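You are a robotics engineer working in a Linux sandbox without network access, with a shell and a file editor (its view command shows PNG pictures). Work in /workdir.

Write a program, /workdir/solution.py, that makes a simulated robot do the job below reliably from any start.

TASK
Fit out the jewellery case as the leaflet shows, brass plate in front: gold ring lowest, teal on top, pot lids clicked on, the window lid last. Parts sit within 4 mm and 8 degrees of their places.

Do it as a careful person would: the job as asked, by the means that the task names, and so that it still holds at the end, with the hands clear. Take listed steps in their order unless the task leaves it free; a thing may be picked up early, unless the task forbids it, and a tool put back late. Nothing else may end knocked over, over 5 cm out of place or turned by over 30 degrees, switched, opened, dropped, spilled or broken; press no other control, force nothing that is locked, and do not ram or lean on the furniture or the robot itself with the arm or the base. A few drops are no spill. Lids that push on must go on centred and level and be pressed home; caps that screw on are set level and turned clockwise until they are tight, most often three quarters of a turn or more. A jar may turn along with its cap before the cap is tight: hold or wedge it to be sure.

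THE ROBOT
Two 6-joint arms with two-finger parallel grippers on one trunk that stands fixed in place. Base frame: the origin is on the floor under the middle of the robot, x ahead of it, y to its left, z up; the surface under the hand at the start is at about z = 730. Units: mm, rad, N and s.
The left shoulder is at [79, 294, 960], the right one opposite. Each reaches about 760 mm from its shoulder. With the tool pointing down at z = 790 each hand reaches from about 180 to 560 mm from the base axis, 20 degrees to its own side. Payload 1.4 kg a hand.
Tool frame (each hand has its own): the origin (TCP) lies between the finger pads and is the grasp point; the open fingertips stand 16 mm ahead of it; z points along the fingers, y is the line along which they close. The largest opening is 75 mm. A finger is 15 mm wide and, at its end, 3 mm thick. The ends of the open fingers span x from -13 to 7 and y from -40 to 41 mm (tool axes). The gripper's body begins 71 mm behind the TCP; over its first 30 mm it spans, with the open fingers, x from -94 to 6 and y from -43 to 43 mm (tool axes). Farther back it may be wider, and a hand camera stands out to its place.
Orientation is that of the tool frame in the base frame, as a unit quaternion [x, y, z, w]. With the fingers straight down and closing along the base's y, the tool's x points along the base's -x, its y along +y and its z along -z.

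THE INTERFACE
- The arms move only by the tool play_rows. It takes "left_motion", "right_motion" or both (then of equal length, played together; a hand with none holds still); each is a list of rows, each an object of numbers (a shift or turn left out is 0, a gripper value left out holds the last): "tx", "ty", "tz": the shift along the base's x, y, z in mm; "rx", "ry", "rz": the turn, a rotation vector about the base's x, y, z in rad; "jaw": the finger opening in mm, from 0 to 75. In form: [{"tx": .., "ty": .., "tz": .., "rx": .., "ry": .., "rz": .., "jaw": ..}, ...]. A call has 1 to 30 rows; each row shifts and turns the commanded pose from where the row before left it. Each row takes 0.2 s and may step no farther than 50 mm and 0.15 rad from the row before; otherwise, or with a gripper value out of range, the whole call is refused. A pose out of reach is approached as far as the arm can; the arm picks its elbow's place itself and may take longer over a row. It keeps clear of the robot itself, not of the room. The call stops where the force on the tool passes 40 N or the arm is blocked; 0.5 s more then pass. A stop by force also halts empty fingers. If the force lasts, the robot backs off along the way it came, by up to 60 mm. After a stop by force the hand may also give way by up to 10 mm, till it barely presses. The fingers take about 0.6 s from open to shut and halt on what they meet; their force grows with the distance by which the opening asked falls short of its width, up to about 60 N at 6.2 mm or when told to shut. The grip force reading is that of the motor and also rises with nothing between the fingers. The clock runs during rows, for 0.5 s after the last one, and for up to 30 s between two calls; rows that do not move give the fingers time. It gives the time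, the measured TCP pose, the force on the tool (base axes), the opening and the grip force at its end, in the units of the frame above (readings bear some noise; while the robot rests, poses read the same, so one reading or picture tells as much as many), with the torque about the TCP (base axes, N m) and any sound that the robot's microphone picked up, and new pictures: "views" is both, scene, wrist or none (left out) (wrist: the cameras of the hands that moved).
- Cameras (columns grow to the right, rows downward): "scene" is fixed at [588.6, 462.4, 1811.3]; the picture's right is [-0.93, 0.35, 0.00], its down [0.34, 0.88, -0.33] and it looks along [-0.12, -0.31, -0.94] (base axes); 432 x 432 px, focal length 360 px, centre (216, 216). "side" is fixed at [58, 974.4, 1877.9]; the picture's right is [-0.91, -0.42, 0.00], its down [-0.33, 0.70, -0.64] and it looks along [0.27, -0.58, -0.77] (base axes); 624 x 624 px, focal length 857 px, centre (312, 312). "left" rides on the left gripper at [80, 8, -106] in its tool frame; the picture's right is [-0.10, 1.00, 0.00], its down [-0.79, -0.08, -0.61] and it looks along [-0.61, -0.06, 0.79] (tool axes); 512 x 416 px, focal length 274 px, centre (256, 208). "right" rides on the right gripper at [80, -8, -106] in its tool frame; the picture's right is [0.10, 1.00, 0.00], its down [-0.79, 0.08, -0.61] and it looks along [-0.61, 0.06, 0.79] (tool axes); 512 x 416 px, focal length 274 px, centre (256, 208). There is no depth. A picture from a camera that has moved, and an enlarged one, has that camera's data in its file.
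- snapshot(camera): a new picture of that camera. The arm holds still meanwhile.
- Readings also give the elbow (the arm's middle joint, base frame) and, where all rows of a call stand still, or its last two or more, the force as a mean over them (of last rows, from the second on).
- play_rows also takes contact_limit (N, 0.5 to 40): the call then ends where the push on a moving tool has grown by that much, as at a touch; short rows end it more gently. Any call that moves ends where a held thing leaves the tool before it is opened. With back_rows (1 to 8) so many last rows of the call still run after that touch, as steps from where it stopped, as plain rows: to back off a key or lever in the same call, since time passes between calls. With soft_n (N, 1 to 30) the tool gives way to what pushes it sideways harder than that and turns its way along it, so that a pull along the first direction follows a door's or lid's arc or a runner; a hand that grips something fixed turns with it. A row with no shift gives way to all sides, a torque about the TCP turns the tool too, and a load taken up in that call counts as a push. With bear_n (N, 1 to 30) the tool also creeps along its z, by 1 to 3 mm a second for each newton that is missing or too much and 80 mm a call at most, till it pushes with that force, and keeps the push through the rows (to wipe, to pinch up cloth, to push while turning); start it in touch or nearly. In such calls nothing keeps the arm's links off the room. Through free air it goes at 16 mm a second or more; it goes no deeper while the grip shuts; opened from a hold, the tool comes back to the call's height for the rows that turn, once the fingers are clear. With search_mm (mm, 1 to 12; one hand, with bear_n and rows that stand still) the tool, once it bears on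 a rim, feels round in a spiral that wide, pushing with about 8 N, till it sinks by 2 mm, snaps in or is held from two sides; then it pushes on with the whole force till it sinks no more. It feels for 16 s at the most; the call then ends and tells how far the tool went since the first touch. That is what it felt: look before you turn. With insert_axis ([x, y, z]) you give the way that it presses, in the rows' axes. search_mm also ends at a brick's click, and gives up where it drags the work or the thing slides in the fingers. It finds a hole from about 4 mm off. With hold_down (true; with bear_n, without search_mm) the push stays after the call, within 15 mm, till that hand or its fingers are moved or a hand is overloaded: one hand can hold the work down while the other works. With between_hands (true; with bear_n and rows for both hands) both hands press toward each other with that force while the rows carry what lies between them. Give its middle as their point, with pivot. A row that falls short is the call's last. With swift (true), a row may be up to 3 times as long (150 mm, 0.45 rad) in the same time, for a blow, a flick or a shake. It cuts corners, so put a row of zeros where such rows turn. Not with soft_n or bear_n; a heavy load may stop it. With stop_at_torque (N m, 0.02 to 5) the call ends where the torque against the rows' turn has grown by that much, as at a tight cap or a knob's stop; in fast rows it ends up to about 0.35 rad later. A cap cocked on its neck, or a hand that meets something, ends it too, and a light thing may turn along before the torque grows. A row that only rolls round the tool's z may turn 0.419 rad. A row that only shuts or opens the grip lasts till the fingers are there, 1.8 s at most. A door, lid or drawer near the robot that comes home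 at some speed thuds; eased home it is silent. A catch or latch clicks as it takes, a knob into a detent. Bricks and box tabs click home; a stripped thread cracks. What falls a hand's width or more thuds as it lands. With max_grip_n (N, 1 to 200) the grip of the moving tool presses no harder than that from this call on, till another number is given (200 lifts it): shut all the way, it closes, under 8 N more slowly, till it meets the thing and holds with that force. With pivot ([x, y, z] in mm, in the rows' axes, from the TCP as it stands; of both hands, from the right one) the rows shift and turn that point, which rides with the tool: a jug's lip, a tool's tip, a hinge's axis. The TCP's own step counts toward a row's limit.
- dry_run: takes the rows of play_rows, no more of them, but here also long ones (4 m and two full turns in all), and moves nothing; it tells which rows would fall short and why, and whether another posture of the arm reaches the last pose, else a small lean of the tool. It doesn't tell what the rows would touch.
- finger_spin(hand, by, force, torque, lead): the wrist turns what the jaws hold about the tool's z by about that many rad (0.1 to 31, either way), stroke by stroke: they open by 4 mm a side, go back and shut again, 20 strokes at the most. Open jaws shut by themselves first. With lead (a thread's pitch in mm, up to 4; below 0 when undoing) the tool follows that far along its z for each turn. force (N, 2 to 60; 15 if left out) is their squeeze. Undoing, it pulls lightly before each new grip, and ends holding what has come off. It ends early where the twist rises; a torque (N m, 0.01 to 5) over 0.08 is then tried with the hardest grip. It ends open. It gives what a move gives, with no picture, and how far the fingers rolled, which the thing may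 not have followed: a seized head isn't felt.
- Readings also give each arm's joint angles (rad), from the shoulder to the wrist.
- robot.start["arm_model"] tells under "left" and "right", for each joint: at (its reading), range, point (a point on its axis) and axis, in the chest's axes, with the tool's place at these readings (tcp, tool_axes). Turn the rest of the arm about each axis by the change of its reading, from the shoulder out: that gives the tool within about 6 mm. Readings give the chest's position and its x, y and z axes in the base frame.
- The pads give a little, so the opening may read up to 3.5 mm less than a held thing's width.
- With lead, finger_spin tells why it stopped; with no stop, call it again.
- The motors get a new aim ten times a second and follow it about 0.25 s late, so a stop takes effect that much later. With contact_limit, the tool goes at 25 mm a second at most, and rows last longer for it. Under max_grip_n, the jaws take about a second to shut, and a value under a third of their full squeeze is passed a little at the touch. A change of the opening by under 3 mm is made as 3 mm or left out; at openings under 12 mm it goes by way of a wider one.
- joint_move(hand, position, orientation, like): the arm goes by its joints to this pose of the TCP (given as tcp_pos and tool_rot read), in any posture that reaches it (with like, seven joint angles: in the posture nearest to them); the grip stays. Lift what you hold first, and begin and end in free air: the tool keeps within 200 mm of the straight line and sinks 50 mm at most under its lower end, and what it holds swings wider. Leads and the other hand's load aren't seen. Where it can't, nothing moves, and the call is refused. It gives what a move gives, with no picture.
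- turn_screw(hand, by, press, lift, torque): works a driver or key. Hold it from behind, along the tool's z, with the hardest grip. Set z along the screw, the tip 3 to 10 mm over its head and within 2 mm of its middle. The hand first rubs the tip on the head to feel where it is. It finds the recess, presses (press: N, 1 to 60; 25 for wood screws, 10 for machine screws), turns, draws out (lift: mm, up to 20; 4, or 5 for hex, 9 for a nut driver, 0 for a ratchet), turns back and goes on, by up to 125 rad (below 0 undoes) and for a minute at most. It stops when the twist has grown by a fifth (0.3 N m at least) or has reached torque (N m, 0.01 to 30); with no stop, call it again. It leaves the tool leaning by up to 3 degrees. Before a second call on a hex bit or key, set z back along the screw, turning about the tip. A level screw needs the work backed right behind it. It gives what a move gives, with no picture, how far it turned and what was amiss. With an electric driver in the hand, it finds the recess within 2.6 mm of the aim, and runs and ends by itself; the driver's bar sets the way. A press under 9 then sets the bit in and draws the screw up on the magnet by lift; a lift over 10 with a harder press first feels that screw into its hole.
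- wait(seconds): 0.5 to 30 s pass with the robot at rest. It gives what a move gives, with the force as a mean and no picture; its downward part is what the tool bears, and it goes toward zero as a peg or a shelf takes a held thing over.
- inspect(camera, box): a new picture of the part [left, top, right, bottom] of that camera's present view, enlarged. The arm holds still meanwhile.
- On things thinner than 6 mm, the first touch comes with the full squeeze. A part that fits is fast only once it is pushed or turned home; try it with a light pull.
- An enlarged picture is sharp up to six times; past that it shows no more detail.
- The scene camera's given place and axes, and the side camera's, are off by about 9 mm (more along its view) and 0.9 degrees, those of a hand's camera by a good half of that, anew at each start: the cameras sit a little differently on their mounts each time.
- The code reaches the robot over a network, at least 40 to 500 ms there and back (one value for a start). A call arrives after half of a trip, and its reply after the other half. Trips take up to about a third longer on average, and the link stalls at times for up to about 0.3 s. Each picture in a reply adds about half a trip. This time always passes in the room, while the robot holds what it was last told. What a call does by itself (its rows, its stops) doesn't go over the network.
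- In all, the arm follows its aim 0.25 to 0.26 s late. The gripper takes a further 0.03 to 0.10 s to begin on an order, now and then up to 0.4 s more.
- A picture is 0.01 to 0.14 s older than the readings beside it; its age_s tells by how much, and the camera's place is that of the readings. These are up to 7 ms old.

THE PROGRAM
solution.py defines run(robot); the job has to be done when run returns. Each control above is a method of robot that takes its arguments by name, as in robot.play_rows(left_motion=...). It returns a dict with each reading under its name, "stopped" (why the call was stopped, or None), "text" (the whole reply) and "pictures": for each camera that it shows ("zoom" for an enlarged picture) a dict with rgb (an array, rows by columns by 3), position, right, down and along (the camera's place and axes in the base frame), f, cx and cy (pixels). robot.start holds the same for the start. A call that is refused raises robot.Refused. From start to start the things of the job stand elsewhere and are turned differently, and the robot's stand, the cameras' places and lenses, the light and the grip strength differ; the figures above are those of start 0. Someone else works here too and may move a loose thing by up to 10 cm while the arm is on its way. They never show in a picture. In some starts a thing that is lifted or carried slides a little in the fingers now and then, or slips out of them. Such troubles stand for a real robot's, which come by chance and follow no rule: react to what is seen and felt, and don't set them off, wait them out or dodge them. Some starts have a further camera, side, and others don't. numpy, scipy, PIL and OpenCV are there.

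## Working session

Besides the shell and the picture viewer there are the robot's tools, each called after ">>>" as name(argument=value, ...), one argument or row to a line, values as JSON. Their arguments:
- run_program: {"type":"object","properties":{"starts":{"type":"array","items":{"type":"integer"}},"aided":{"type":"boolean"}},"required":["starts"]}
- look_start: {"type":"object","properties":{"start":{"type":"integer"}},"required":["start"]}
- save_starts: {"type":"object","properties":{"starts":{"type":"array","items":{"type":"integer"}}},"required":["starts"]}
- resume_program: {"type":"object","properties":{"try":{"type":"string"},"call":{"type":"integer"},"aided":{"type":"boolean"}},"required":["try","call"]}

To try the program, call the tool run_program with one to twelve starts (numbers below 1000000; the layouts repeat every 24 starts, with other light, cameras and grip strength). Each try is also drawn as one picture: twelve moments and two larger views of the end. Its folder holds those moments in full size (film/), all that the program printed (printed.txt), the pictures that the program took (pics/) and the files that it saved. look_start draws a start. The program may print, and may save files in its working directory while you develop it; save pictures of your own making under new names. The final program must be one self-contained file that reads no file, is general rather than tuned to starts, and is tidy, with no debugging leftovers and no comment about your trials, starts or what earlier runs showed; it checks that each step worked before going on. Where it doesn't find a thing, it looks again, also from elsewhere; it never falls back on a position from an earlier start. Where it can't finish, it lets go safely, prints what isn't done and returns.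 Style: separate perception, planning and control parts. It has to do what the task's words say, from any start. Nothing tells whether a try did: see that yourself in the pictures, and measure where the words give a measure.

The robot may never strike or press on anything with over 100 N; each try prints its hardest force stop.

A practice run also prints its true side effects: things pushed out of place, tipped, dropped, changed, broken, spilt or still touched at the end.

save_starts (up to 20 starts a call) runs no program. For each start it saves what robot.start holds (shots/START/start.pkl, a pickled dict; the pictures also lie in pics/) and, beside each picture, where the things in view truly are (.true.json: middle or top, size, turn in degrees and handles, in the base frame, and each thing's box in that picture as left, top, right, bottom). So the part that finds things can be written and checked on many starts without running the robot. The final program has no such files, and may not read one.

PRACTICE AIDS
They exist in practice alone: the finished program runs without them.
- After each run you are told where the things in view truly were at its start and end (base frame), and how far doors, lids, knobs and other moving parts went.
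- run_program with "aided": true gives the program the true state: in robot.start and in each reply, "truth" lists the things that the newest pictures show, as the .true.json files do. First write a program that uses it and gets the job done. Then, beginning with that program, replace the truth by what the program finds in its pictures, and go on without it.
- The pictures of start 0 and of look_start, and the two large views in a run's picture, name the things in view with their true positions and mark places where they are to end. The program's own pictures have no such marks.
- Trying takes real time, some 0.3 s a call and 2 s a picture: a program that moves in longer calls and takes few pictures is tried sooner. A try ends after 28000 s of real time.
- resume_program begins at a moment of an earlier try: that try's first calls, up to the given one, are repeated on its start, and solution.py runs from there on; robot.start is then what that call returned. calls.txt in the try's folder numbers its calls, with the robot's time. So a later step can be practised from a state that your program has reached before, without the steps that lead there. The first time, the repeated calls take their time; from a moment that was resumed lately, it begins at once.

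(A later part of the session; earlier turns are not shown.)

```bash
cd /workdir; cat src/50_plan.py
```

```text
# ============================================================================ planning

CRUISE = MAT + 74
Move = namedtuple('Move', 'hand grasp start opening release parting halt cost')


def bearing(hand, point):
    way = point - hand.kinematics.base
    return np.arctan2(way[1], way[0])


def view_poses(hand, point, distances, leans, scene, floor=CRUISE):
    """Safe postures in which the camera sees a point clear of the fingers: joint angles and cameras."""
    axes = np.array([tool_axes(yaw + bearing(hand, point), lean, side) for yaw, lean, side in grid(span(1.5, 0.375), leans, span(0.4, 0.4))])
    ahead = np.array([distance * unit(np.array([0, -above, 1])) for distance, above in grid(distances, [0.25, 0.42])])
    poses = np.repeat(axes, len(ahead), axis=0)
    poses[:, :3, 3] = point - apply(axes @ hand.calibration.mount, ahead).reshape(-1, 3)
    q, room = hand.kinematics.solve(poses)
    poses, q = poses[room > 0.14], q[room > 0.14]
    skin = apply(poses, Gripper(75).skin()[::2])
    safe = (skin[..., 2].min(1) > floor) & (stand_room(skin).min(1) > 25) & (scene.leaflet_room(skin).min(1) > 25)
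    return q[safe], poses[safe] @ hand.calibration.mount


def sight(cameras, spots):
    """How well each camera shows each spot beyond its fingers, and the direction in which it sees it."""
    way = spots - cameras[:, None, :3, 3]
    x, y, z = np.moveaxis(way @ cameras[:, :3, :3], -1, 0)
    framed = (np.abs(x) < 0.8 * z) & (y > -0.66 * z) & (y < -0.16 * z)
    return framed * np.abs(unit(way)[..., 2]) ** 1.5 * np.minimum(300 / norm(way, axis=-1), 1.3), unit(way)


def lookout(hand, scene, spots, known=(), floor=CRUISE + 10):
    """The posture that adds most to what the known views show of some spots, and how much it adds."""
    options = [view_poses(hand, spot, [220, 290, 370, 460], np.arange(-0.45, 0.8, 0.2), scene, floor) for spot in spots[::len(spots) // 9 + 1]]
    q, cameras = map(np.concatenate, zip(*options))
    if not len(q):
        return None, 0.0
    gain, directions = sight(cameras, spots)
    for view in known:
        quality, direction = sight(view.camera[None], spots)
        alike = np.exp(-(norm(directions - direction, axis=-1) / 0.35) ** 2)
        gain *= 1 - np.minimum(quality / 0.6, 1) * (0.6 + 0.4 * alike)
    gain = gain.mean(1) / (1 + 0.04 * np.abs(q - hand.q).sum(1))
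    return q[gain.argmax()], gain.max()


def clearance(limbs, others):
    return (norm(limbs[:, None, :3] - others[:, :3], axis=-1) - limbs[:, None, 3] - others[:, 3]).min()


def watch_post(helper, hand, scene, part, pose):
    """A posture, clear of the working hand, from which the helper best sees what that hand's camera cannot of a held part."""
    tool, middle = pose @ hand.grasp.pose, apply(pose, part.shape.core.mean(0))
    working = np.vstack([hand.kinematics.limbs(q) for q in (hand.q, hand.kinematics.solve(shift(-30 * Z) @ tool)[0])])
    q, cameras = view_poses(helper, middle, [270, 330, 400, 480], np.arange(-0.1, 1.1, 0.15), scene, CRUISE + 5)
    way = unit(cameras[:, :3, 3] - middle)
    merit = (0.25 + np.abs(way @ tool[:3, 1])) * np.minimum(way[:, 2] / 0.5, 1) / norm(cameras[:, :3, 3] - middle, axis=1) ** 0.5
    core = apply(pose, part.shape.core)
    blockers = [Body(Gripper(hand.gap), tool), Body(CASE, scene.case)]
    options = []
    for k in np.argsort(-merit):
        if clearance(helper.kinematics.limbs(q[k]), working) > 55:
            view = View(helper.robot.start['pictures'][helper.side], cameras[k], [Body(Gripper(75), helper.kinematics.pose(q[k]))])
            options.append((merit[k] * view.sees(core, blockers, 15).mean(), k))
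            if len(options) == 40:
                break
    for _, k in sorted(options, reverse=True):
        path = helper.kinematics.solve(np.array(route(helper, helper.kinematics.pose(q[k]), scene)))[0]
        if min(clearance(helper.kinematics.limbs(each), working) for each in path) > 45:
            return q[k]
    return None


def calibration_tour(hand, scene, count):
    """Postures that differ as much as they can and all show the case from safely above."""
    options = view_poses(hand, apply(scene.case, [0, 0, 30]), [230, 300, 380], [-0.15, 0.1, 0.35, 0.6], scene, MAT + 120)[0]
    chosen, scale = [hand.q], np.array([1, 1.5, 1.2, 1.2, 2, 0.6])
    while len(chosen) <= min(count, len(options)):
        chosen.append(options[norm((options[:, None] - chosen) * scale, axis=2).min(1).argmax()])
    tour, rest = chosen[:1], chosen[1:]
    while rest:
        tour.append(rest.pop(int(np.argmin(np.abs(np.array(rest) - tour[-1]).max(1)))))
    return tour[1:]


def straight(start, goal):
    """Poses along the straight way from one pose to another."""
    step = difference(goal, start)
    count = int(max(norm(step[:3]) / 8, norm(step[3:]) / 0.05)) + 1
    return [nudged(start, step * (k + 1) / count) for k in range(count)]


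def route(hand, goal, scene, load=np.zeros((0, 3))):
    """Poses along a way to the goal: up, across at a safe height and clear of the leaflet, and down."""
    points = np.vstack([Gripper(75).skin(), load])
    first, last = hover_over(hand.pose, load), hover_over(goal, load)
    ends = [hand.kinematics.confined(hand.kinematics.solve(pose)[0]) for pose in (first, last)]
    across = np.array([hover_over(hand.kinematics.pose(q), load) for q in np.linspace(*ends, 25)[1:-1]])
    ramp = np.minimum(np.arange(1, 24), np.arange(23, 0, -1)).clip(0, 4) / 4
    for _ in range(4):
        lack = np.maximum(30 * ramp - scene.leaflet_room(apply(across, points)).min(1), 0)
        across[:, 0, 3] -= np.maximum(lack, gaussian_filter1d(1.5 * lack, 2.5) * ramp)
        lack = np.maximum(25 * ramp - stand_room(apply(across, points)).min(1), 0)
        across[:, [0, 2], 3] += 0.7 * np.maximum(lack, gaussian_filter1d(1.5 * lack, 2.5) * ramp)[:, None]
    return straight(hand.pose, first) + list(across) + [last] + straight(last, goal)


def posture_costs(hand, tools):
    """How awkward it is for an arm to hold its tool at each pose and to lift it from there."""
    q, room = hand.kinematics.solve(tools)
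    room = np.minimum(room, hand.kinematics.solve(shift(Z * 70) @ tools)[1] + 0.05)
    slant = np.arccos(np.clip(-tools[..., 2, 2], -1, 1))
    cost = 1.5 * slant ** 2 + 40 * np.maximum(0.35 - room, 0) ** 2 + 0.1 * q[..., 5] ** 2 + 0.5 * q[..., 4] ** 2
    return np.where((room > 0.03) & (slant < 1.1), cost, np.inf)


def crowding_costs(tools, opening, scene, part, ground):
    """How nearly the hand, opened so far, touches other things at each tool pose."""
    skin = Gripper(opening).skin()
    margin = np.interp(skin[:, 2], [-70, -20], [5, 0])
    points = apply(tools, skin)
    above = (points[..., 2] - ground - margin).min(1)
    cost = np.where(above > -0.5, 0.1 * np.maximum(3 - above, 0) ** 2, np.inf) + blindness_costs(tools, scene)
    for room in scene.leaflet_room(points).min(1), stand_room(points).min(1) + 3:
        cost += np.where(room > 3, 0.005 * np.maximum(25 - room, 0) ** 2, np.inf)
    row, column = np.nonzero((points[..., 2] < MAT + 70) & np.isfinite(cost)[:, None])
    points, case = points[row, column], Body(CASE, scene.case)
    x, y, _ = points.T.copy()
    for body in scene.bodies(but=part):
        near = np.flatnonzero(np.maximum(np.abs(x - body.pose[0, 3]), np.abs(y - body.pose[1, 3])) < norm(body.high[:2]) + 16)
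        if not len(near):
            continue
        wanted = 4.0 if case.distance(body.pose[None, :3, 3], 60)[0] < 45 else 10.0
        room = np.full(len(tools), wanted)
        np.minimum.at(room, row[near], body.distance(points[near], 16) - margin[column[near]])
        cost += np.where(room > 0.05 * wanted, 4 * (1 - room / wanted) ** 2, np.inf)
    return cost


def release_opening(width):
    return min(max(width + 4, 13), 75)


def pick_openings(width):
    """Openings with which to come down on a thing, each with its cost."""
    return [(min(width + 20, 75), 0.0), (min(width + 10, 75), 1.0), (release_opening(width), 3.0)]


def release_openings(width):
    """Openings with which to let go of a thing, each with its cost."""
    return [(opening, 0.15 * cost) for opening, cost in pick_openings(width)]


def repeat_costs(hand, tools, part):
    """How much each tool pose resembles those with which the hand has had no luck at this part."""
    cost = np.zeros(tools.shape[:-2])
    for side, tool in part.failures:
        turned = norm(tools[..., :3, :3] - tool[:3, :3], axis=(-2, -1)) / 0.4
        cost += 2.5 * (side == hand.side) * np.exp(-turned ** 2 - (norm(tools[..., :3, 3] - tool[:3, 3], axis=-1) / 30) ** 2)
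    return cost


def sway(hand, kind, pose):
    """The motion that takes a part from its place to where it is when it has just swung in, near side first."""
    gate = kind.gates[-1]
    if not gate.dip:
        return np.eye(4)
    return shift(gate.dip * Z - 2 * outward_of(hand, pose)) @ entry(hand, kind, pose, gate)[0] @ inverse(pose)


def blindness_costs(tools, scene):
    """How far the hand's camera sinks behind the walls while the hand works in the case."""
    heights = apply(tools, [Gripper.EYE])[:, 0, 2] - MAT
    return 0.002 * np.maximum(RIM + 35 - heights, 0) ** 2 * scene.within_case(tools[0])


def grasp_table(hand, scene, part, grasps, variants, openings, ground, motion=np.eye(4)):
    """For each grasp of a part its least cost over some (pose, cost) variants, with that pose and opening.

    There has to be room for the open fingers, and for the closed ones after a further motion.
    """
    poses = np.array([pose @ twin for pose, _ in variants for twin in part.kind.twins])
    tools = poses[:, None] @ np.array([grasp.pose for grasp in grasps])
    base = posture_costs(hand, tools) + repeat_costs(hand, tools, part)
    base += np.repeat([cost for _, cost in variants], len(part.kind.twins))[:, None]
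    widths, ranks = np.array([grasp.width for grasp in grasps]), base.argsort(0).argsort(0)
    cost, chosen = np.full(base.shape, np.inf), np.zeros(base.shape)
    for width, (first, last) in itertools.product(np.unique(widths), itertools.pairwise([0, 2, 8, np.inf])):
        for opening, extra in openings(width):
            todo = (base + extra < cost.min(0)) & (widths == width) & (first <= ranks) & (ranks < last)
            crowding = np.zeros(base.shape)
            for stage, gap in (np.eye(4), opening), (motion, width):
                if todo.any():
                    crowding[todo] = np.maximum(crowding[todo], crowding_costs(stage @ tools[todo], gap, scene, part, ground))
                    todo &= base + extra + crowding < cost
            cost[todo], chosen[todo] = base[todo] + extra + crowding[todo], opening
    best, columns = cost.argmin(0), np.arange(len(grasps))
    return cost[best, columns], poses[best], chosen[best, columns]


def lowest(shape, pose):
    return apply(pose, shape.hull)[:, 2].min()


def pick_variants(part):
    """The part's pose, and for light blocks and racked dividers also poses into which closing fingers will ease it."""
    variants = [(part.pose, 0.0)]
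    if part.kind in (ROLL, PILLOW) and not part.inside:
        centre = apply(part.pose, [0, 0, 18])
        variants += [(turn(Z * angle * DEG, centre) @ part.pose, 0.22 * abs(angle)) for angle in (10, -10, 20, -20)]
        if tilt_of(part.pose) < 0.5:
            variants += [(part.pose @ turn(X * angle * DEG, 20 * Z), 0.25 * abs(angle)) for angle in (8, -8, 14, -14)]
    if part.racked:
        variants += [(part.pose @ turn(X * angle * DEG, 4 * Z), 0.15 * abs(angle)) for angle in (4, -4, 7, -7)]
    return variants


def halts(hands, scene, part):
    """Roomy spots on the mat where a part can be put down for a new grasp: handy for both arms, or for one."""
    spots = apply(scene.table, grid(np.arange(-185, 90, 15), np.arange(-410, 420, 15), [0]))
    spots[:, 2] = MAT
    room = np.min([body.distance(spots + Z * height, 90) for body in scene.bodies(but=part) for height in (6, 20)], axis=0)
    room -= norm(part.shape.hull[:, :2], axis=1).max()
    reaches = [norm(spots[:, :2] - hand.kinematics.base[:2], axis=1) for hand in hands]
    chosen = []
    for reach in [np.maximum(*reaches)] * 3 + reaches:
        cost = np.where(room > 8, np.abs(reach - 420) / 30 - np.minimum(room, 35) / 15, np.inf)
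        if np.isfinite(cost.min()):
            chosen.append(spots[cost.argmin()])
            room[norm(spots - chosen[-1], axis=1) < 50] = 0
    return chosen


def destination(scene, part):
    """Where a part belongs now: in the case, and in line with the parts that it goes onto or between."""
    place = part.place.copy()
    if part.onto:
        place[:2, 3] = np.mean([apply(inverse(scene.case) @ other.pose, 28 * Z)[:2] for other in part.onto], axis=0)
    return scene.case @ place


def is_plugged(scene, lid):
    """Whether a pot lid's plug is in the mouth of its pot all round, so that a press will send it home."""
    feet = apply(inverse(destination(scene, lid)) @ lid.pose, lid.kind.feet)
    return norm(feet.mean(0)[:2]) < 2.2 and feet[:, 2].mean() < lid.kind.gates[0].height - 1.7


def nearest_twin(kind, pose, near):
    """Of the poses that look the same as this one, that which is turned least from another."""
    if kind.round:
        return pose @ turn(Z * yaw_of(inverse(pose) @ near))
    return min(pose @ kind.twins, key=lambda twin: norm(difference(twin, near)[3:]))


def outward_of(hand, pose):
    return unit((pose[:3, 3] - hand.kinematics.base) * [1, 1, 0])


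def entry(hand, kind, pose, gate):
    """A part's pose tipped so that its near side enters a gate first, and weights that turn a miss there into shares of the play."""
    outward = outward_of(hand, pose)
    arms = kind.feet @ pose[:3, :3].T * [1, 1, 0]
    reach = arms @ outward
    spin = np.linalg.lstsq(np.cross(arms, Z), gate.dip * reach / max(reach.max(), 15), rcond=1e-3)[0]
    axes = _spin(2, np.arctan2(outward[1], outward[0]) if kind.round else yaw_of(pose))
    tilts = 1.7 / np.maximum(np.abs(kind.feet[:, 1::-1]).max(0), 35)
    return turn(spin, pose[:3, 3]) @ pose, np.kron(np.eye(2), axes.T) / np.r_[gate.play[:2], 1, tilts, gate.play[2]][:, None]


def clear_aim(part, gate):
    """By how much a part is held aside of its place, along and across that, while it passes a gate."""
    if part.kind is not ROLL or gate.height <= 0:
        return np.zeros(2)
    return np.array([gate.aside, 0.16 * (CELL_Y - part.place[1, 3])])


def likeliest_aim(play, catches):
    """Where a gate most likely is, from where it is seen, given the aims at which a part has caught on it."""
    offsets = grid(span(2, 0.25), span(2, 0.25))
    odds = np.exp(-0.5 * np.sum(offsets ** 2, axis=1))
    for catch in catches:
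        odds *= 1 - 0.45 * np.exp(-np.sum((offsets - catch / play) ** 2, axis=1))
    return offsets[odds.argmax()] * play


def hover_over(tool, load=np.zeros((0, 3))):
    """The tool pose raised until the hand and its load are clear of everything on the table."""
    points = apply(tool, np.vstack([Gripper(75).skin(), load]))
    levels = np.where(stand_room(points * [1, 1, 0]) < 15, STAND_TOP + 15, CRUISE)
    return shift(Z * max(0, (levels - points[:, 2]).max())) @ tool


def order_by_reach(hands, scene):
    """Within the leaflet's step for the soft parts and the post, take the near ones first: they are in the way of the far."""
    slots = [k for k, part in enumerate(scene.parts) if part.kind in (POST, PILLOW, ROLL)]
    places = [part.place for part in scene.parts if part.kind is ROLL]
    ordered = sorted((scene.parts[k] for k in slots), key=lambda part: min(norm(part.pose[:3, 3] - hand.kinematics.base) for hand in hands))
    for k, part in zip(slots, ordered):
        scene.parts[k], part.place = part, places.pop(0) if part.kind is ROLL else part.place
    rolls = [part for part in ordered if part.kind is ROLL]
    rolls[-1].onto = rolls[:-1]


def find_blocker(hands, scene, part):
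    """The loose part without which an arm could take this one, if there is any."""
    loose = [other for other in scene.parts if other is not part and not other.inside and other.kind.radius < 50 and other.pose is not None]
    loose.sort(key=lambda other: norm(other.pose[:3, 3] - part.pose[:3, 3]))
    trial = copy.copy(scene)
    for count, other in enumerate(loose[:5], 1):
        trial.parts = [each for each in scene.parts if each not in loose[:count]]
        if plan_move(hands, trial, part):
            return other
    return None


def plan_press(hands, scene, part):
    """The hand, and its tool pose, with which shut fingers press most squarely on the middle of a pot lid."""
    grasps, options = pinches(0, [(0, 0, 14)]), []
    for hand in hands:
        costs, poses, _ = grasp_table(hand, scene, part, grasps, [(destination(scene, part), 0.0)], lambda _: [(0, 0.0)], MAT)
        tools = poses @ np.array([grasp.pose for grasp in grasps])
        costs += 6 * (1 + tools[:, 2, 2])
        options.append((costs.min(), hand, tools[costs.argmin()]))
    return min(options, key=lambda option: option[0])[1:]


def plan_move(hands, scene, part, holder=None, aside=False):
    """The next move on the cheapest way of a part to its place: straight there, or to a halt for a new grasp.

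    If a hand holds the part already, the move goes on from the grip that it has. A part that is only to be
    put aside goes to a halt. Gives None where there is no way.
    """
    def tables(variants, openings, ground, motions=(np.eye(4), np.eye(4))):
        rows = [grasp_table(hand, scene, part, grasps, variants, openings, ground, motion) for hand, motion in zip(hands, motions)]
        return [np.array(column) for column in zip(*rows)]

    grasps = part.kind.grasps + ([holder.grasp] if holder else [])
    goal, own = destination(scene, part), np.array([grasp.cost for grasp in grasps])
    pick, starts, openings = tables(pick_variants(part), pick_openings, lowest(part.shape, part.pose))
    if holder:
        pick[:] = np.inf
        pick[hands.index(holder), -1] = 0
    onward, releases, partings = tables([(goal @ pose, cost) for pose, cost in part.kind.releases], release_openings, MAT,
                                        [sway(hand, part.kind, goal) for hand in hands])
    halting = np.zeros(onward.shape, bool)
    if not np.isfinite(pick.min()):
        return None
    if aside or (part.kind.radius < 50 and (pick + own + onward).min() > onward.min() + 4.5):
        rests = part.kind.rests if part.kind is ROLL and tilt_of(part.pose) > 0.5 else part.kind.rests[:1]
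        tipped = UPRIGHT + (rocked((0, 10.5, 0), (12, 20), 0.1) if len(rests) > 1 else [])
        stops = []
        for spot, rest in itertools.product(halts(hands, scene, part), rests):
            upright = tilt_of(rest) < 0.1
            for yaw in [0] if part.kind.round else np.arange(0, 180 if upright else 360, 30) * DEG:
                pose = standing(*spot, yaw) @ rest
                put = tables([(pose @ change, cost) for change, cost in (tipped if upright else UPRIGHT)], release_openings, MAT)
                stops.append((put, tables([(pose, 0.0)], pick_openings, MAT)[0]))
        for _ in rests:
            known = np.zeros(onward.shape) if aside else onward.copy()
            onward[aside] = np.inf
            for (put, poses, gaps), again in stops:
                via = put + 3 + (again + own + known).min()
                better = via < onward
                onward[better], releases[better], partings[better], halting[better] = via[better], poses[better], gaps[better], True
    total = pick + own + onward
    best = np.unravel_index(total.argmin(), total.shape)
    if not np.isfinite(total[best]):
        return None
    return Move(hands[best[0]], grasps[best[1]], inverse(part.pose) @ starts[best], openings[best],
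                releases[best] if halting[best] else inverse(goal) @ releases[best], partings[best], halting[best], total[best])
```

```bash
cd /workdir; cat src/60_hand.py; cat src/22_calib.py
```

```text
# ============================================================================ control

STILL = np.zeros(6)
SHOULDER = np.eye(6)[1]


def surest_step(rows, error, allowed, scatter):
    """The joint step, with some of the allowed joints, that promises the least error given the scatter of a step."""
    def step_with(used):
        chosen = rows * used
        return np.linalg.solve(chosen.T @ chosen + np.eye(6) / 0.1 ** 2, chosen.T @ error)

    def promise(step):
        return np.sum((error - rows @ step) ** 2) + np.sum((rows * scatter(step) * (step != 0)) ** 2)

    return min(map(step_with, grid(*[range(1 + each) for each in allowed])[1:]), key=promise)


class Hand:
    """One arm with its gripper and camera. It is steered joint by joint, ahead of each joint's friction."""

    ROW_KEYS = ('tx', 'ty', 'tz', 'rx', 'ry', 'rz')
    ROW_GRAIN = np.repeat([10, 10000], 3)
    STIFFNESS = np.array([80, 80, 80, 10, 10, 10]) * 1e3
    JERK = np.array([0.4, 0.8, 2.5, 0.4, 0.4, 0.4]) / 1e3
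    HOP_SCATTER = np.array([1.0, 4, 5, 1.5, 1.2, 1.5]) / 1e3
    KICK = np.array([4, 9, 0, 2.5, 5, 3]) / 1e3

    def __init__(self, robot, side):
        self.robot, self.side = robot, side
        self.kinematics = Kinematics(robot.start, side)
        self.calibration = Calibration(self.kinematics, robot.start, side)
        self.friction = Friction(self.kinematics)
        self.motor = self.aim = self.kinematics.motor_angles(robot.start, side)
        self.command = self.kinematics.pose(self.aim)
        self.slack = self.heading = STILL
        self.kicks = {sign: self.KICK.copy() for sign in (1, -1)}
        self.snapped = False
        self.grasp = self.load = self.partner = None
        self.reply, self.picture = robot.start, robot.start['pictures'][side]

    @property
    def q(self):
        return self.calibration.links(self.motor, self.slack)

    @property
    def pose(self):
        return self.kinematics.pose(self.q)

    @property
    def gap(self):
        return self.reply[f'{self.side}_finger_gap']

    @property
    def holding(self):
        return bool(self.grasp) and self.gap > max(self.grasp.width - 4.8, self.grasp.width / 2)

    @property
    def cargo(self):
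        """Points round the held part, in the tool frame."""
        return apply(inverse(self.grasp.pose), self.load.shape.hull) if self.grasp else np.zeros((0, 3))

    @property
    def foot(self):
        """The middle of the held part's underside, in the tool frame."""
        return inverse(self.grasp.pose)[:3, 3]

    @property
    def force(self):
        return np.array(self.reply.get(f'{self.side}_mean force', self.reply[f'{self.side}_force']))

    @property
    def body(self):
        return Body(Gripper(self.gap), self.pose)

    def view(self):
        """What the hand's camera sees now."""
        if self.picture is None:
            self.picture = self.listen(self.robot.snapshot(camera=self.side))['pictures'][self.side]
        return View(self.picture, self.pose @ self.calibration.mount, [self.body])

    def closeup(self, point, width=135):
        """An enlarged view of about so many mm round a point."""
        plain = View(self.robot.start['pictures'][self.side], self.pose @ self.calibration.mount, [self.body])
        half = plain.size / 2 * min(width * plain.scale(point) / plain.size[0], 1)
        middle = plain.project(point).clip(half, plain.size - half)
        box = np.r_[middle - half, middle + half].round().astype(int).tolist()
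        return View(self.listen(self.robot.inspect(camera=self.side, box=box))['pictures']['zoom'], plain.camera, plain.hands)

    def aim_for(self, q, direction):
        """The motor aims that bring the links to q, moving in the given directions (0: stay)."""
        motor = q - self.calibration.bias(q - self.calibration.offset) + self.calibration.play * direction
        return motor + self.lead(q, direction)

    def lead(self, q, direction):
        """How far the aims must be ahead of the motors, for friction and for the weight of the held part."""
        lifting = self.kinematics.jacobian(q)[2] * self.load.kind.weight / self.STIFFNESS if self.load else 0
        return self.friction.lead(q, direction) + lifting

    def take_in(self, reply, direction=STILL):
        motor = self.kinematics.motor_angles(reply, self.side)
        drifted = np.clip(self.slack + (motor - self.motor) / np.maximum(self.calibration.play, 5e-4), -1, 1)
        self.reply, self.motor, self.slack = reply, motor, np.where(direction, direction, drifted)
        self.picture = (reply.get('pictures') or {}).get(self.side)
        self.listen(reply)

    def listen(self, reply):
        """Note whether the last that was heard of a lid was its snapping on."""
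        for sound in re.findall('snap|click|pop', ' '.join(re.findall('^heard:.*', reply['text'], re.MULTILINE))):
            self.snapped = self.partner.snapped = sound != 'pop'
        return reply

    def restart(self):
        """Give the robot the present posture as its aim, so that both count rows from the same pose again."""
        self.aim, self.heading = self.kinematics.confined(self.aim_for(self.q, STILL)), STILL
        self.command = pose = self.kinematics.pose(self.aim)
        log('   restart', self.side, pose[:3, 3]) #dev
        try:
            self.take_in(self.robot.joint_move(hand=self.side, position=pose[:3, 3].tolist(), like=list(self.reply[f'{self.side}_joint angles']),
                                               orientation=Rotation.from_matrix(pose[:3, :3]).as_quat().tolist()))
        except self.robot.Refused as refusal:
            raise Trouble(f'the {self.side} arm cannot go on: {refusal}') from refusal

    def play(self, aims, direction=STILL, jaw=None, look=False, **options):
        """Send one row for each set of motor aims, and take in the readings."""
        rows = []
        for aim in aims:
            self.aim = self.kinematics.confined(aim)
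            step = difference(self.kinematics.pose(self.aim), self.command)
            parts = int(max(norm(step[:3]) / 49, norm(step[3:]) / 0.148)) + 1
            step = np.round(step / parts * self.ROW_GRAIN) / self.ROW_GRAIN
            rows += [dict(zip(self.ROW_KEYS, step.tolist())) for _ in range(parts)]
            self.command = nudged(self.command, step * parts)
        if jaw is not None:
            rows[0]['jaw'] = float(np.clip(jaw, 0, 75))
        for first in range(0, len(rows), 30):
            shown = {'views': 'wrist'} if look and first + 30 >= len(rows) else {}
            reply = self.robot.play_rows(**{f'{self.side}_motion': rows[first:first + 30]}, **shown, **options)
            self.partner.take_in(reply)
            if reply['stopped'] or 'out of reach' in reply['text']:
                self.take_in(reply)
                self.restart()
                if reply['stopped']:
                    raise Trouble(f'the {self.side} arm stopped: {reply["stopped"]}')
                raise OutOfReach(f'the {self.side} arm fell short')
        self.take_in(reply, direction)

    def follow(self, path, speed=32.0, free=True, **options):
        """Move along a list of joint angles at about so many mm a row, easing in at the end."""
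        path = np.array([self.q, *path])
        poses = [self.kinematics.pose(q) for q in path]
        steps = np.array([difference(b, a) for a, b in itertools.pairwise(poses)])
        lengths = np.r_[0, np.cumsum(np.max([norm(steps[:, :3], axis=1), 280 * norm(steps[:, 3:], axis=1),
                                             200 * np.abs(np.diff(path, axis=0)).max(1)], axis=0) + 1e-6)]
        left, stride = [0.0], min(speed, 3.0)
        while left[-1] + 1.3 * stride < lengths[-1]:
            left.append(left[-1] + stride)
            stride = min(speed, stride * 1.9, (lengths[-1] - left[-1]) / 2 + 3)
        rows = np.array([np.interp(lengths[-1] - np.array(left[::-1]), lengths, column) for column in path.T]).T
        aims = [self.aim_for(path[0], 0.8 * np.sign(rows[0] - path[0]) * (np.abs(rows[0] - path[0]) > 0.002))]
        direction, mark, run = STILL, path[0], STILL
        for q in rows:
            moved = np.abs(q - mark) > 0.002
            heading = np.where(moved, np.sign(q - mark), direction)
            run = np.where(heading == direction, run, 0) + np.abs(q - mark) * moved
            direction, mark = heading, np.where(moved, q, mark)
            aims.append(self.aim_for(q, direction))
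        self.heading = direction
        self.play(aims + aims[-1:], direction * (run > 0.006), **options)
        if free and np.abs(self.q - path[-1]).max() < 0.025:
            if self.load and self.load.kind.weight > 1: log('   leads', direction * (run > 0.015), 1e3 * (self.aim - self.motor - self.lead(self.q, direction)), self.kinematics.jacobian(self.q)[2] / 80) #dev
            self.friction.learn(self.q, direction * (run > 0.015), self.aim - self.motor - self.lead(self.q, direction))

    def go(self, poses, **options):
        """Move the tool through a list of poses."""
        self.follow([self.kinematics.nearest(pose) for pose in poses], **options)

    def travel(self, poses, **options):
        """Move through free air, and make sure of arriving."""
        try:
            self.go(poses, **options)
            if np.abs(self.q - self.kinematics.nearest(poses[-1])).max() < 0.035:
                return
            log('   off goal', (self.q - self.kinematics.solve(poses[-1])[0]) * 1e3) #dev
            self.restart()
        except OutOfReach:
            pass
        self.go(straight(self.pose, poses[-1]), **options)

    def set_jaw(self, opening, **options):
        self.play([self.aim], jaw=opening, **options)

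    def relax(self):
        """Stop pressing on whatever the tool touches."""
        self.heading = STILL
        self.play([self.aim_for(self.q, STILL)] * 2)

    def rise(self):
        """Stop pressing, and draw the hand straight up to where it can travel."""
        self.relax()
        self.go(straight(self.pose, hover_over(shift(Z * 10) @ self.pose, self.cargo)), speed=12, free=False)

    def miss(self, goal, point):
        """By how much the tool is off a goal: the shift that a point of it lacks, and the turn."""
        return np.r_[apply(goal, point) - apply(self.pose, point), difference(goal, self.pose)[3:]]

    def creep(self, goal, point, tolerance):
        """Make one small step to a goal, weighing the miss of a point on the tool and the turn by a tolerance.

        A joint that goes on in its last direction makes a surer step than one that has to turn round, and
        the elbow moves in jerks, so of all sets of joints the one is used that promises the least miss.
        """
        q, error = self.q, self.miss(goal, point) / tolerance
        rows = self.kinematics.jacobian(q, apply(self.pose, point)) / np.array(tolerance)[:, None]
        step = surest_step(rows, error, [1] * 6, lambda each: self.JERK + 0.6 * self.friction.NOISE * (np.sign(each) != self.heading))
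        step /= max(1, np.abs(step).max() / 0.06)
        direction = np.sign(step)
        fresh = self.aim_for(q + step, direction * np.where(np.abs(step) < 0.008, 0.9, 1.0))
        aim = np.where((direction == self.heading) | (direction == 0), self.aim + step, fresh)
        self.heading = np.where(direction, direction, self.heading)
        # The robot ignores very small steps, so the shoulder is rocked within its friction on the way.
        self.play([aim - SHOULDER * 0.012 * (self.heading[1] or 1), aim, aim])

    def hop(self, step):
        """Turn joints by small angles, one after the other and each from rest, while friction holds the others."""
        direction, start = np.sign(step), self.motor
        stroke = step + self.calibration.play * (direction - self.slack) * np.abs(direction)
        kicks = np.where(direction > 0, self.kicks[1], -self.kicks[-1])
        rest = start + self.lead(self.q, STILL)
        driven = start + stroke + self.lead(self.q, direction) + kicks
        aims = [rest]
        for joint in np.eye(6, dtype=bool)[direction != 0]:
            rest = rest + stroke * joint
            aims += [np.where(joint, driven, rest)] * 3 + [rest]
        self.heading = STILL
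        self.play(aims)
        _hops.append((_R.calls, self.side, step, stroke, self.motor - start, kicks)) #dev
        made = (self.motor - start) * direction
        shortfall = np.clip(np.abs(stroke) - made, -0.006, 0.006) + 0.002 * (made < 0.25 * np.abs(stroke))
        for sign, learnt in self.kicks.items():
            learnt += 0.35 * shortfall * (direction == sign) * (1 - SHOULDER)
            learnt.clip(self.KICK - 0.011, self.KICK + 0.011, out=learnt)

    def poise(self, goal, point, weights, tolerance, height):
        """Hold a point on the tool at a height from which the shoulder alone will swing it to a goal.

        The weights turn the miss that it would have there into shares of what is allowed. The last corrections are
        made without the shoulder and the elbow, which cannot make fine steps. Tells whether none was needed.
        """
        q = self.kinematics.nearest(goal)
        start = self.kinematics.pose(q + SHOULDER * height / self.kinematics.jacobian(q, apply(goal, point))[2, 1])
        for count in range(8):
            miss, rows = self.miss(start, point), self.kinematics.jacobian(self.q, apply(self.pose, point))
            at_goal = weights @ (np.eye(6) - np.outer(rows[:, 1], np.eye(6)[2]) / rows[2, 1])
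            error, effects = at_goal @ miss, at_goal @ rows
            log('   poise', error, '%.1f' % miss[2]) #dev
            if np.abs(error).max() < (1 if count else 1.3) and -5 < miss[2] < 1.2:
                return count == 0
            step = surest_step(effects, error, [1, 0, 0, 1, 1, not self.load.kind.round], lambda _: self.HOP_SCATTER)
            lack = miss[2] - rows[2] @ step
            if np.abs(error - effects @ step).max() < 0.95 and np.abs(step).max() < 0.03:
                self.hop(step + SHOULDER * lack / rows[2, 1] * (not -5 < lack < 1.2))
            else:
                self.creep(start, point, tolerance)
        return False

    def swing(self, point, level):
        """Lower a point on the tool to a level by the shoulder alone, until it is held up; gives how far it is short."""
        for extra in (0, 0.004, 0.009):
            here = apply(self.pose, point)
            if here[2] < level + 1.2:
                break
            self.hop(SHOULDER * ((level - here[2]) / self.kinematics.jacobian(self.q, here)[2, 1] + extra))
        return apply(self.pose, point)[2] - level

    def trim(self, goal, point, tolerance, tries=5):
        """Bring a point on the tool to where it is at the goal."""
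        for _ in range(tries):
            if np.abs(self.miss(goal, point) / tolerance).max() < 1:
                break
            self.creep(goal, point, tolerance)
        log('   trim', _, self.miss(goal, point) * [1, 1, 1, 1e3, 1e3, 1e3]) #dev

    def sink(self, goal, point, tolerance, stride=4.0):
        """Lower a point on the tool to its goal step by step, until it is held up; gives how far it is short."""
        height = least = -self.miss(goal, point)[2]
        waits = 0
        while height > 1.2 and waits < 3:
            stage = shift(Z * max(height - (3 if waits else stride), 0)) @ goal
            self.creep(stage, point, tolerance)
            height = -self.miss(goal, point)[2]
            log('   sink %.1f' % height, self.miss(stage, point) * [1, 1, 1, 1e3, 1e3, 1e3], self.force[2]) #dev
            waits = 0 if height < least - 1 else waits + 1 + (self.force[2] > 6.5)
            least = min(least, height)
        return height

    def press(self, force):
        """Push down with the fingertips, with a further force that grows slowly; it leans half as much as they do."""
        push = force * unit(self.pose[:3, 2] - Z)
        change = self.kinematics.jacobian(self.q, apply(self.pose, Gripper.TIP * Z))[:3].T @ push / self.STIFFNESS
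        self.play([self.aim + share * change for share in (0.25, 0.5, 0.75, 1, 1, 1)])

Sighting = namedtuple('Sighting', 'motor slack camera information')


class Calibration:
    """Where an arm's links and camera truly are, given what its motors read.

    Each joint has an offset, gives under the arm's weight, and has play; the camera sits a
    little off its place. All of these are fitted to sightings of the case and of the fingers.
    """

    MEAN = np.array([[0] * 6, [0, 1.5e-3, 1.5e-3, 4e-3, 4e-3, 0], [3.2e-3, 1.5e-3, 1e-3, 1e-3, 3e-3, 1.7e-3], [0] * 6])
    SPREAD = np.array([[0.02, 0.02, 0.02, 0.05, 0.05, 0.05], [1e-6, 1e-3, 1.5e-3, 8e-3, 8e-3, 1e-6], [1e-3] * 6,
                       [4, 4, 4, 0.006, 0.006, 0.006]])

    def __init__(self, kinematics, start, side):
        picture = start['pictures'][side]
        axes = Rotation.from_matrix(np.array([picture['right'], picture['down'], picture['along']]).T)
        self.kinematics = kinematics
        self.nominal = inverse(kinematics.pose(kinematics.motor_angles(start, side))) @ frame(axes.as_matrix(), picture['position'])
        self.case_sightings, self.finger_sightings = [], []
        self.adopt(np.zeros(self.MEAN.size))

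    def adopt(self, deviations):
        self.deviations = deviations
        self.offset, self.flex, self.play, seat = self.MEAN + self.SPREAD * deviations.reshape(self.MEAN.shape)
        self.mount = nudged(self.nominal, seat)

    def bias(self, q):
        return self.offset + self.flex * self.kinematics.weight_torques(q)

    def links(self, motor, slack):
        """The links' angles; slack tells, from -1 to 1, where in its play each motor stands."""
        return motor + self.bias(motor) - self.play * slack

    def misses(self, case):
        """How far each sighting is from what this calibration predicts, in standard deviations."""
        out = []
        for sighting in self.case_sightings:
            camera = self.kinematics.pose(self.links(sighting.motor, sighting.slack)) @ self.mount
            out.append(sighting.information @ difference(inverse(case) @ camera @ inverse(sighting.camera), np.eye(4)))
        for sighting in self.finger_sightings:
            out.append(sighting.information @ difference(self.mount @ inverse(sighting.camera), np.eye(4)))
        return np.array(out).reshape(-1, 6)


def sighting_of(hand, view, fit, sigmas):
    """The camera's pose in the frame of a fitted shape, weighted for the fit and for further noise."""
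    axes = np.kron(np.eye(2), fit.pose[:3, :3])
    spread = np.linalg.inv(axes.T @ fit.information @ axes + belief([30] * 3 + [0.2] * 3)) + np.diag(np.square(sigmas))
    weight = np.linalg.cholesky(np.linalg.inv(spread)).T
    return Sighting(hand.motor, hand.slack, inverse(fit.pose) @ view.camera, weight)


def calibrate(calibrations, case):
    """Fit the arms' calibrations and the level case's pose to all sightings; gives that pose."""
    def unpack(x):
        for calibration, deviations in zip(calibrations, x[4:].reshape(len(calibrations), -1)):
            calibration.adopt(deviations)
        return standing(*x[:3], x[3] / 100)

    def residuals(x):
        pose = unpack(x)
        misses = np.vstack([calibration.misses(pose) for calibration in calibrations])
        softened = misses / (1 + np.sum(misses ** 2, axis=1, keepdims=True) / 60) ** 0.25
        return np.r_[softened.ravel(), x[4:], (x[2] - MAT) / 2]

    guess = np.r_[case[:3, 3], 100 * yaw_of(case), np.ravel([calibration.deviations for calibration in calibrations])]
    return unpack(least_squares(residuals, guess, max_nfev=8, ftol=1e-4).x)


class Friction:
    """How far each motor's aim must lead it for the joint to move; learnt from every free move."""

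    # Per joint: lead in the direction of travel, steady sag, and the growth of both with the load.
    MEAN = np.array([[5, 0, 0, 0], [25, -4, 2, -1], [17, 0, 0, 0], [21, -2, 0, 0], [16, 0, 0, 0], [15, 0, 0, 0]]) / 1e3
    SPREAD = np.array([[2, 1.5, 0.1, 0.1], [5, 6, 1.2, 1.2], [4, 5, 0.1, 0.1], [4, 3, 5, 5], [4, 2, 0.1, 0.1], [3, 2, 0.1, 0.1]]) / 1e3
    NOISE = np.array([2, 4, 5, 4, 2, 2.5]) / 1e3
    USUAL_LOAD = np.array([0, 10, 5.3, 0.3, 0, 0])

    def __init__(self, kinematics):
        self.kinematics = kinematics
        self.terms = self.MEAN.copy()
        self.spread = np.array([np.diag(row ** 2) for row in self.SPREAD])

    def _features(self, q, direction):
        load = self.kinematics.weight_torques(q) - self.USUAL_LOAD
        return np.c_[direction, np.ones(6), direction * load, load]

    def lead(self, q, direction):
        return np.sum(self.terms * self._features(q, direction), axis=1)

    def learn(self, q, direction, excess):
        """Take in by how much the leads of the moving joints were larger than expected."""
        for joint, features in enumerate(self._features(q, direction)):
            if direction[joint]:
                gain = self.spread[joint] @ features
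                variance = features @ gain + self.NOISE[joint] ** 2
                surprise = np.clip(excess[joint], *(2 * np.sqrt(variance) * np.array([-1, 1])))
                self.terms[joint] += gain * surprise / variance
                self.spread[joint] += np.diag(self.SPREAD[joint] ** 2) / 300 - np.outer(gain, gain) / variance
```

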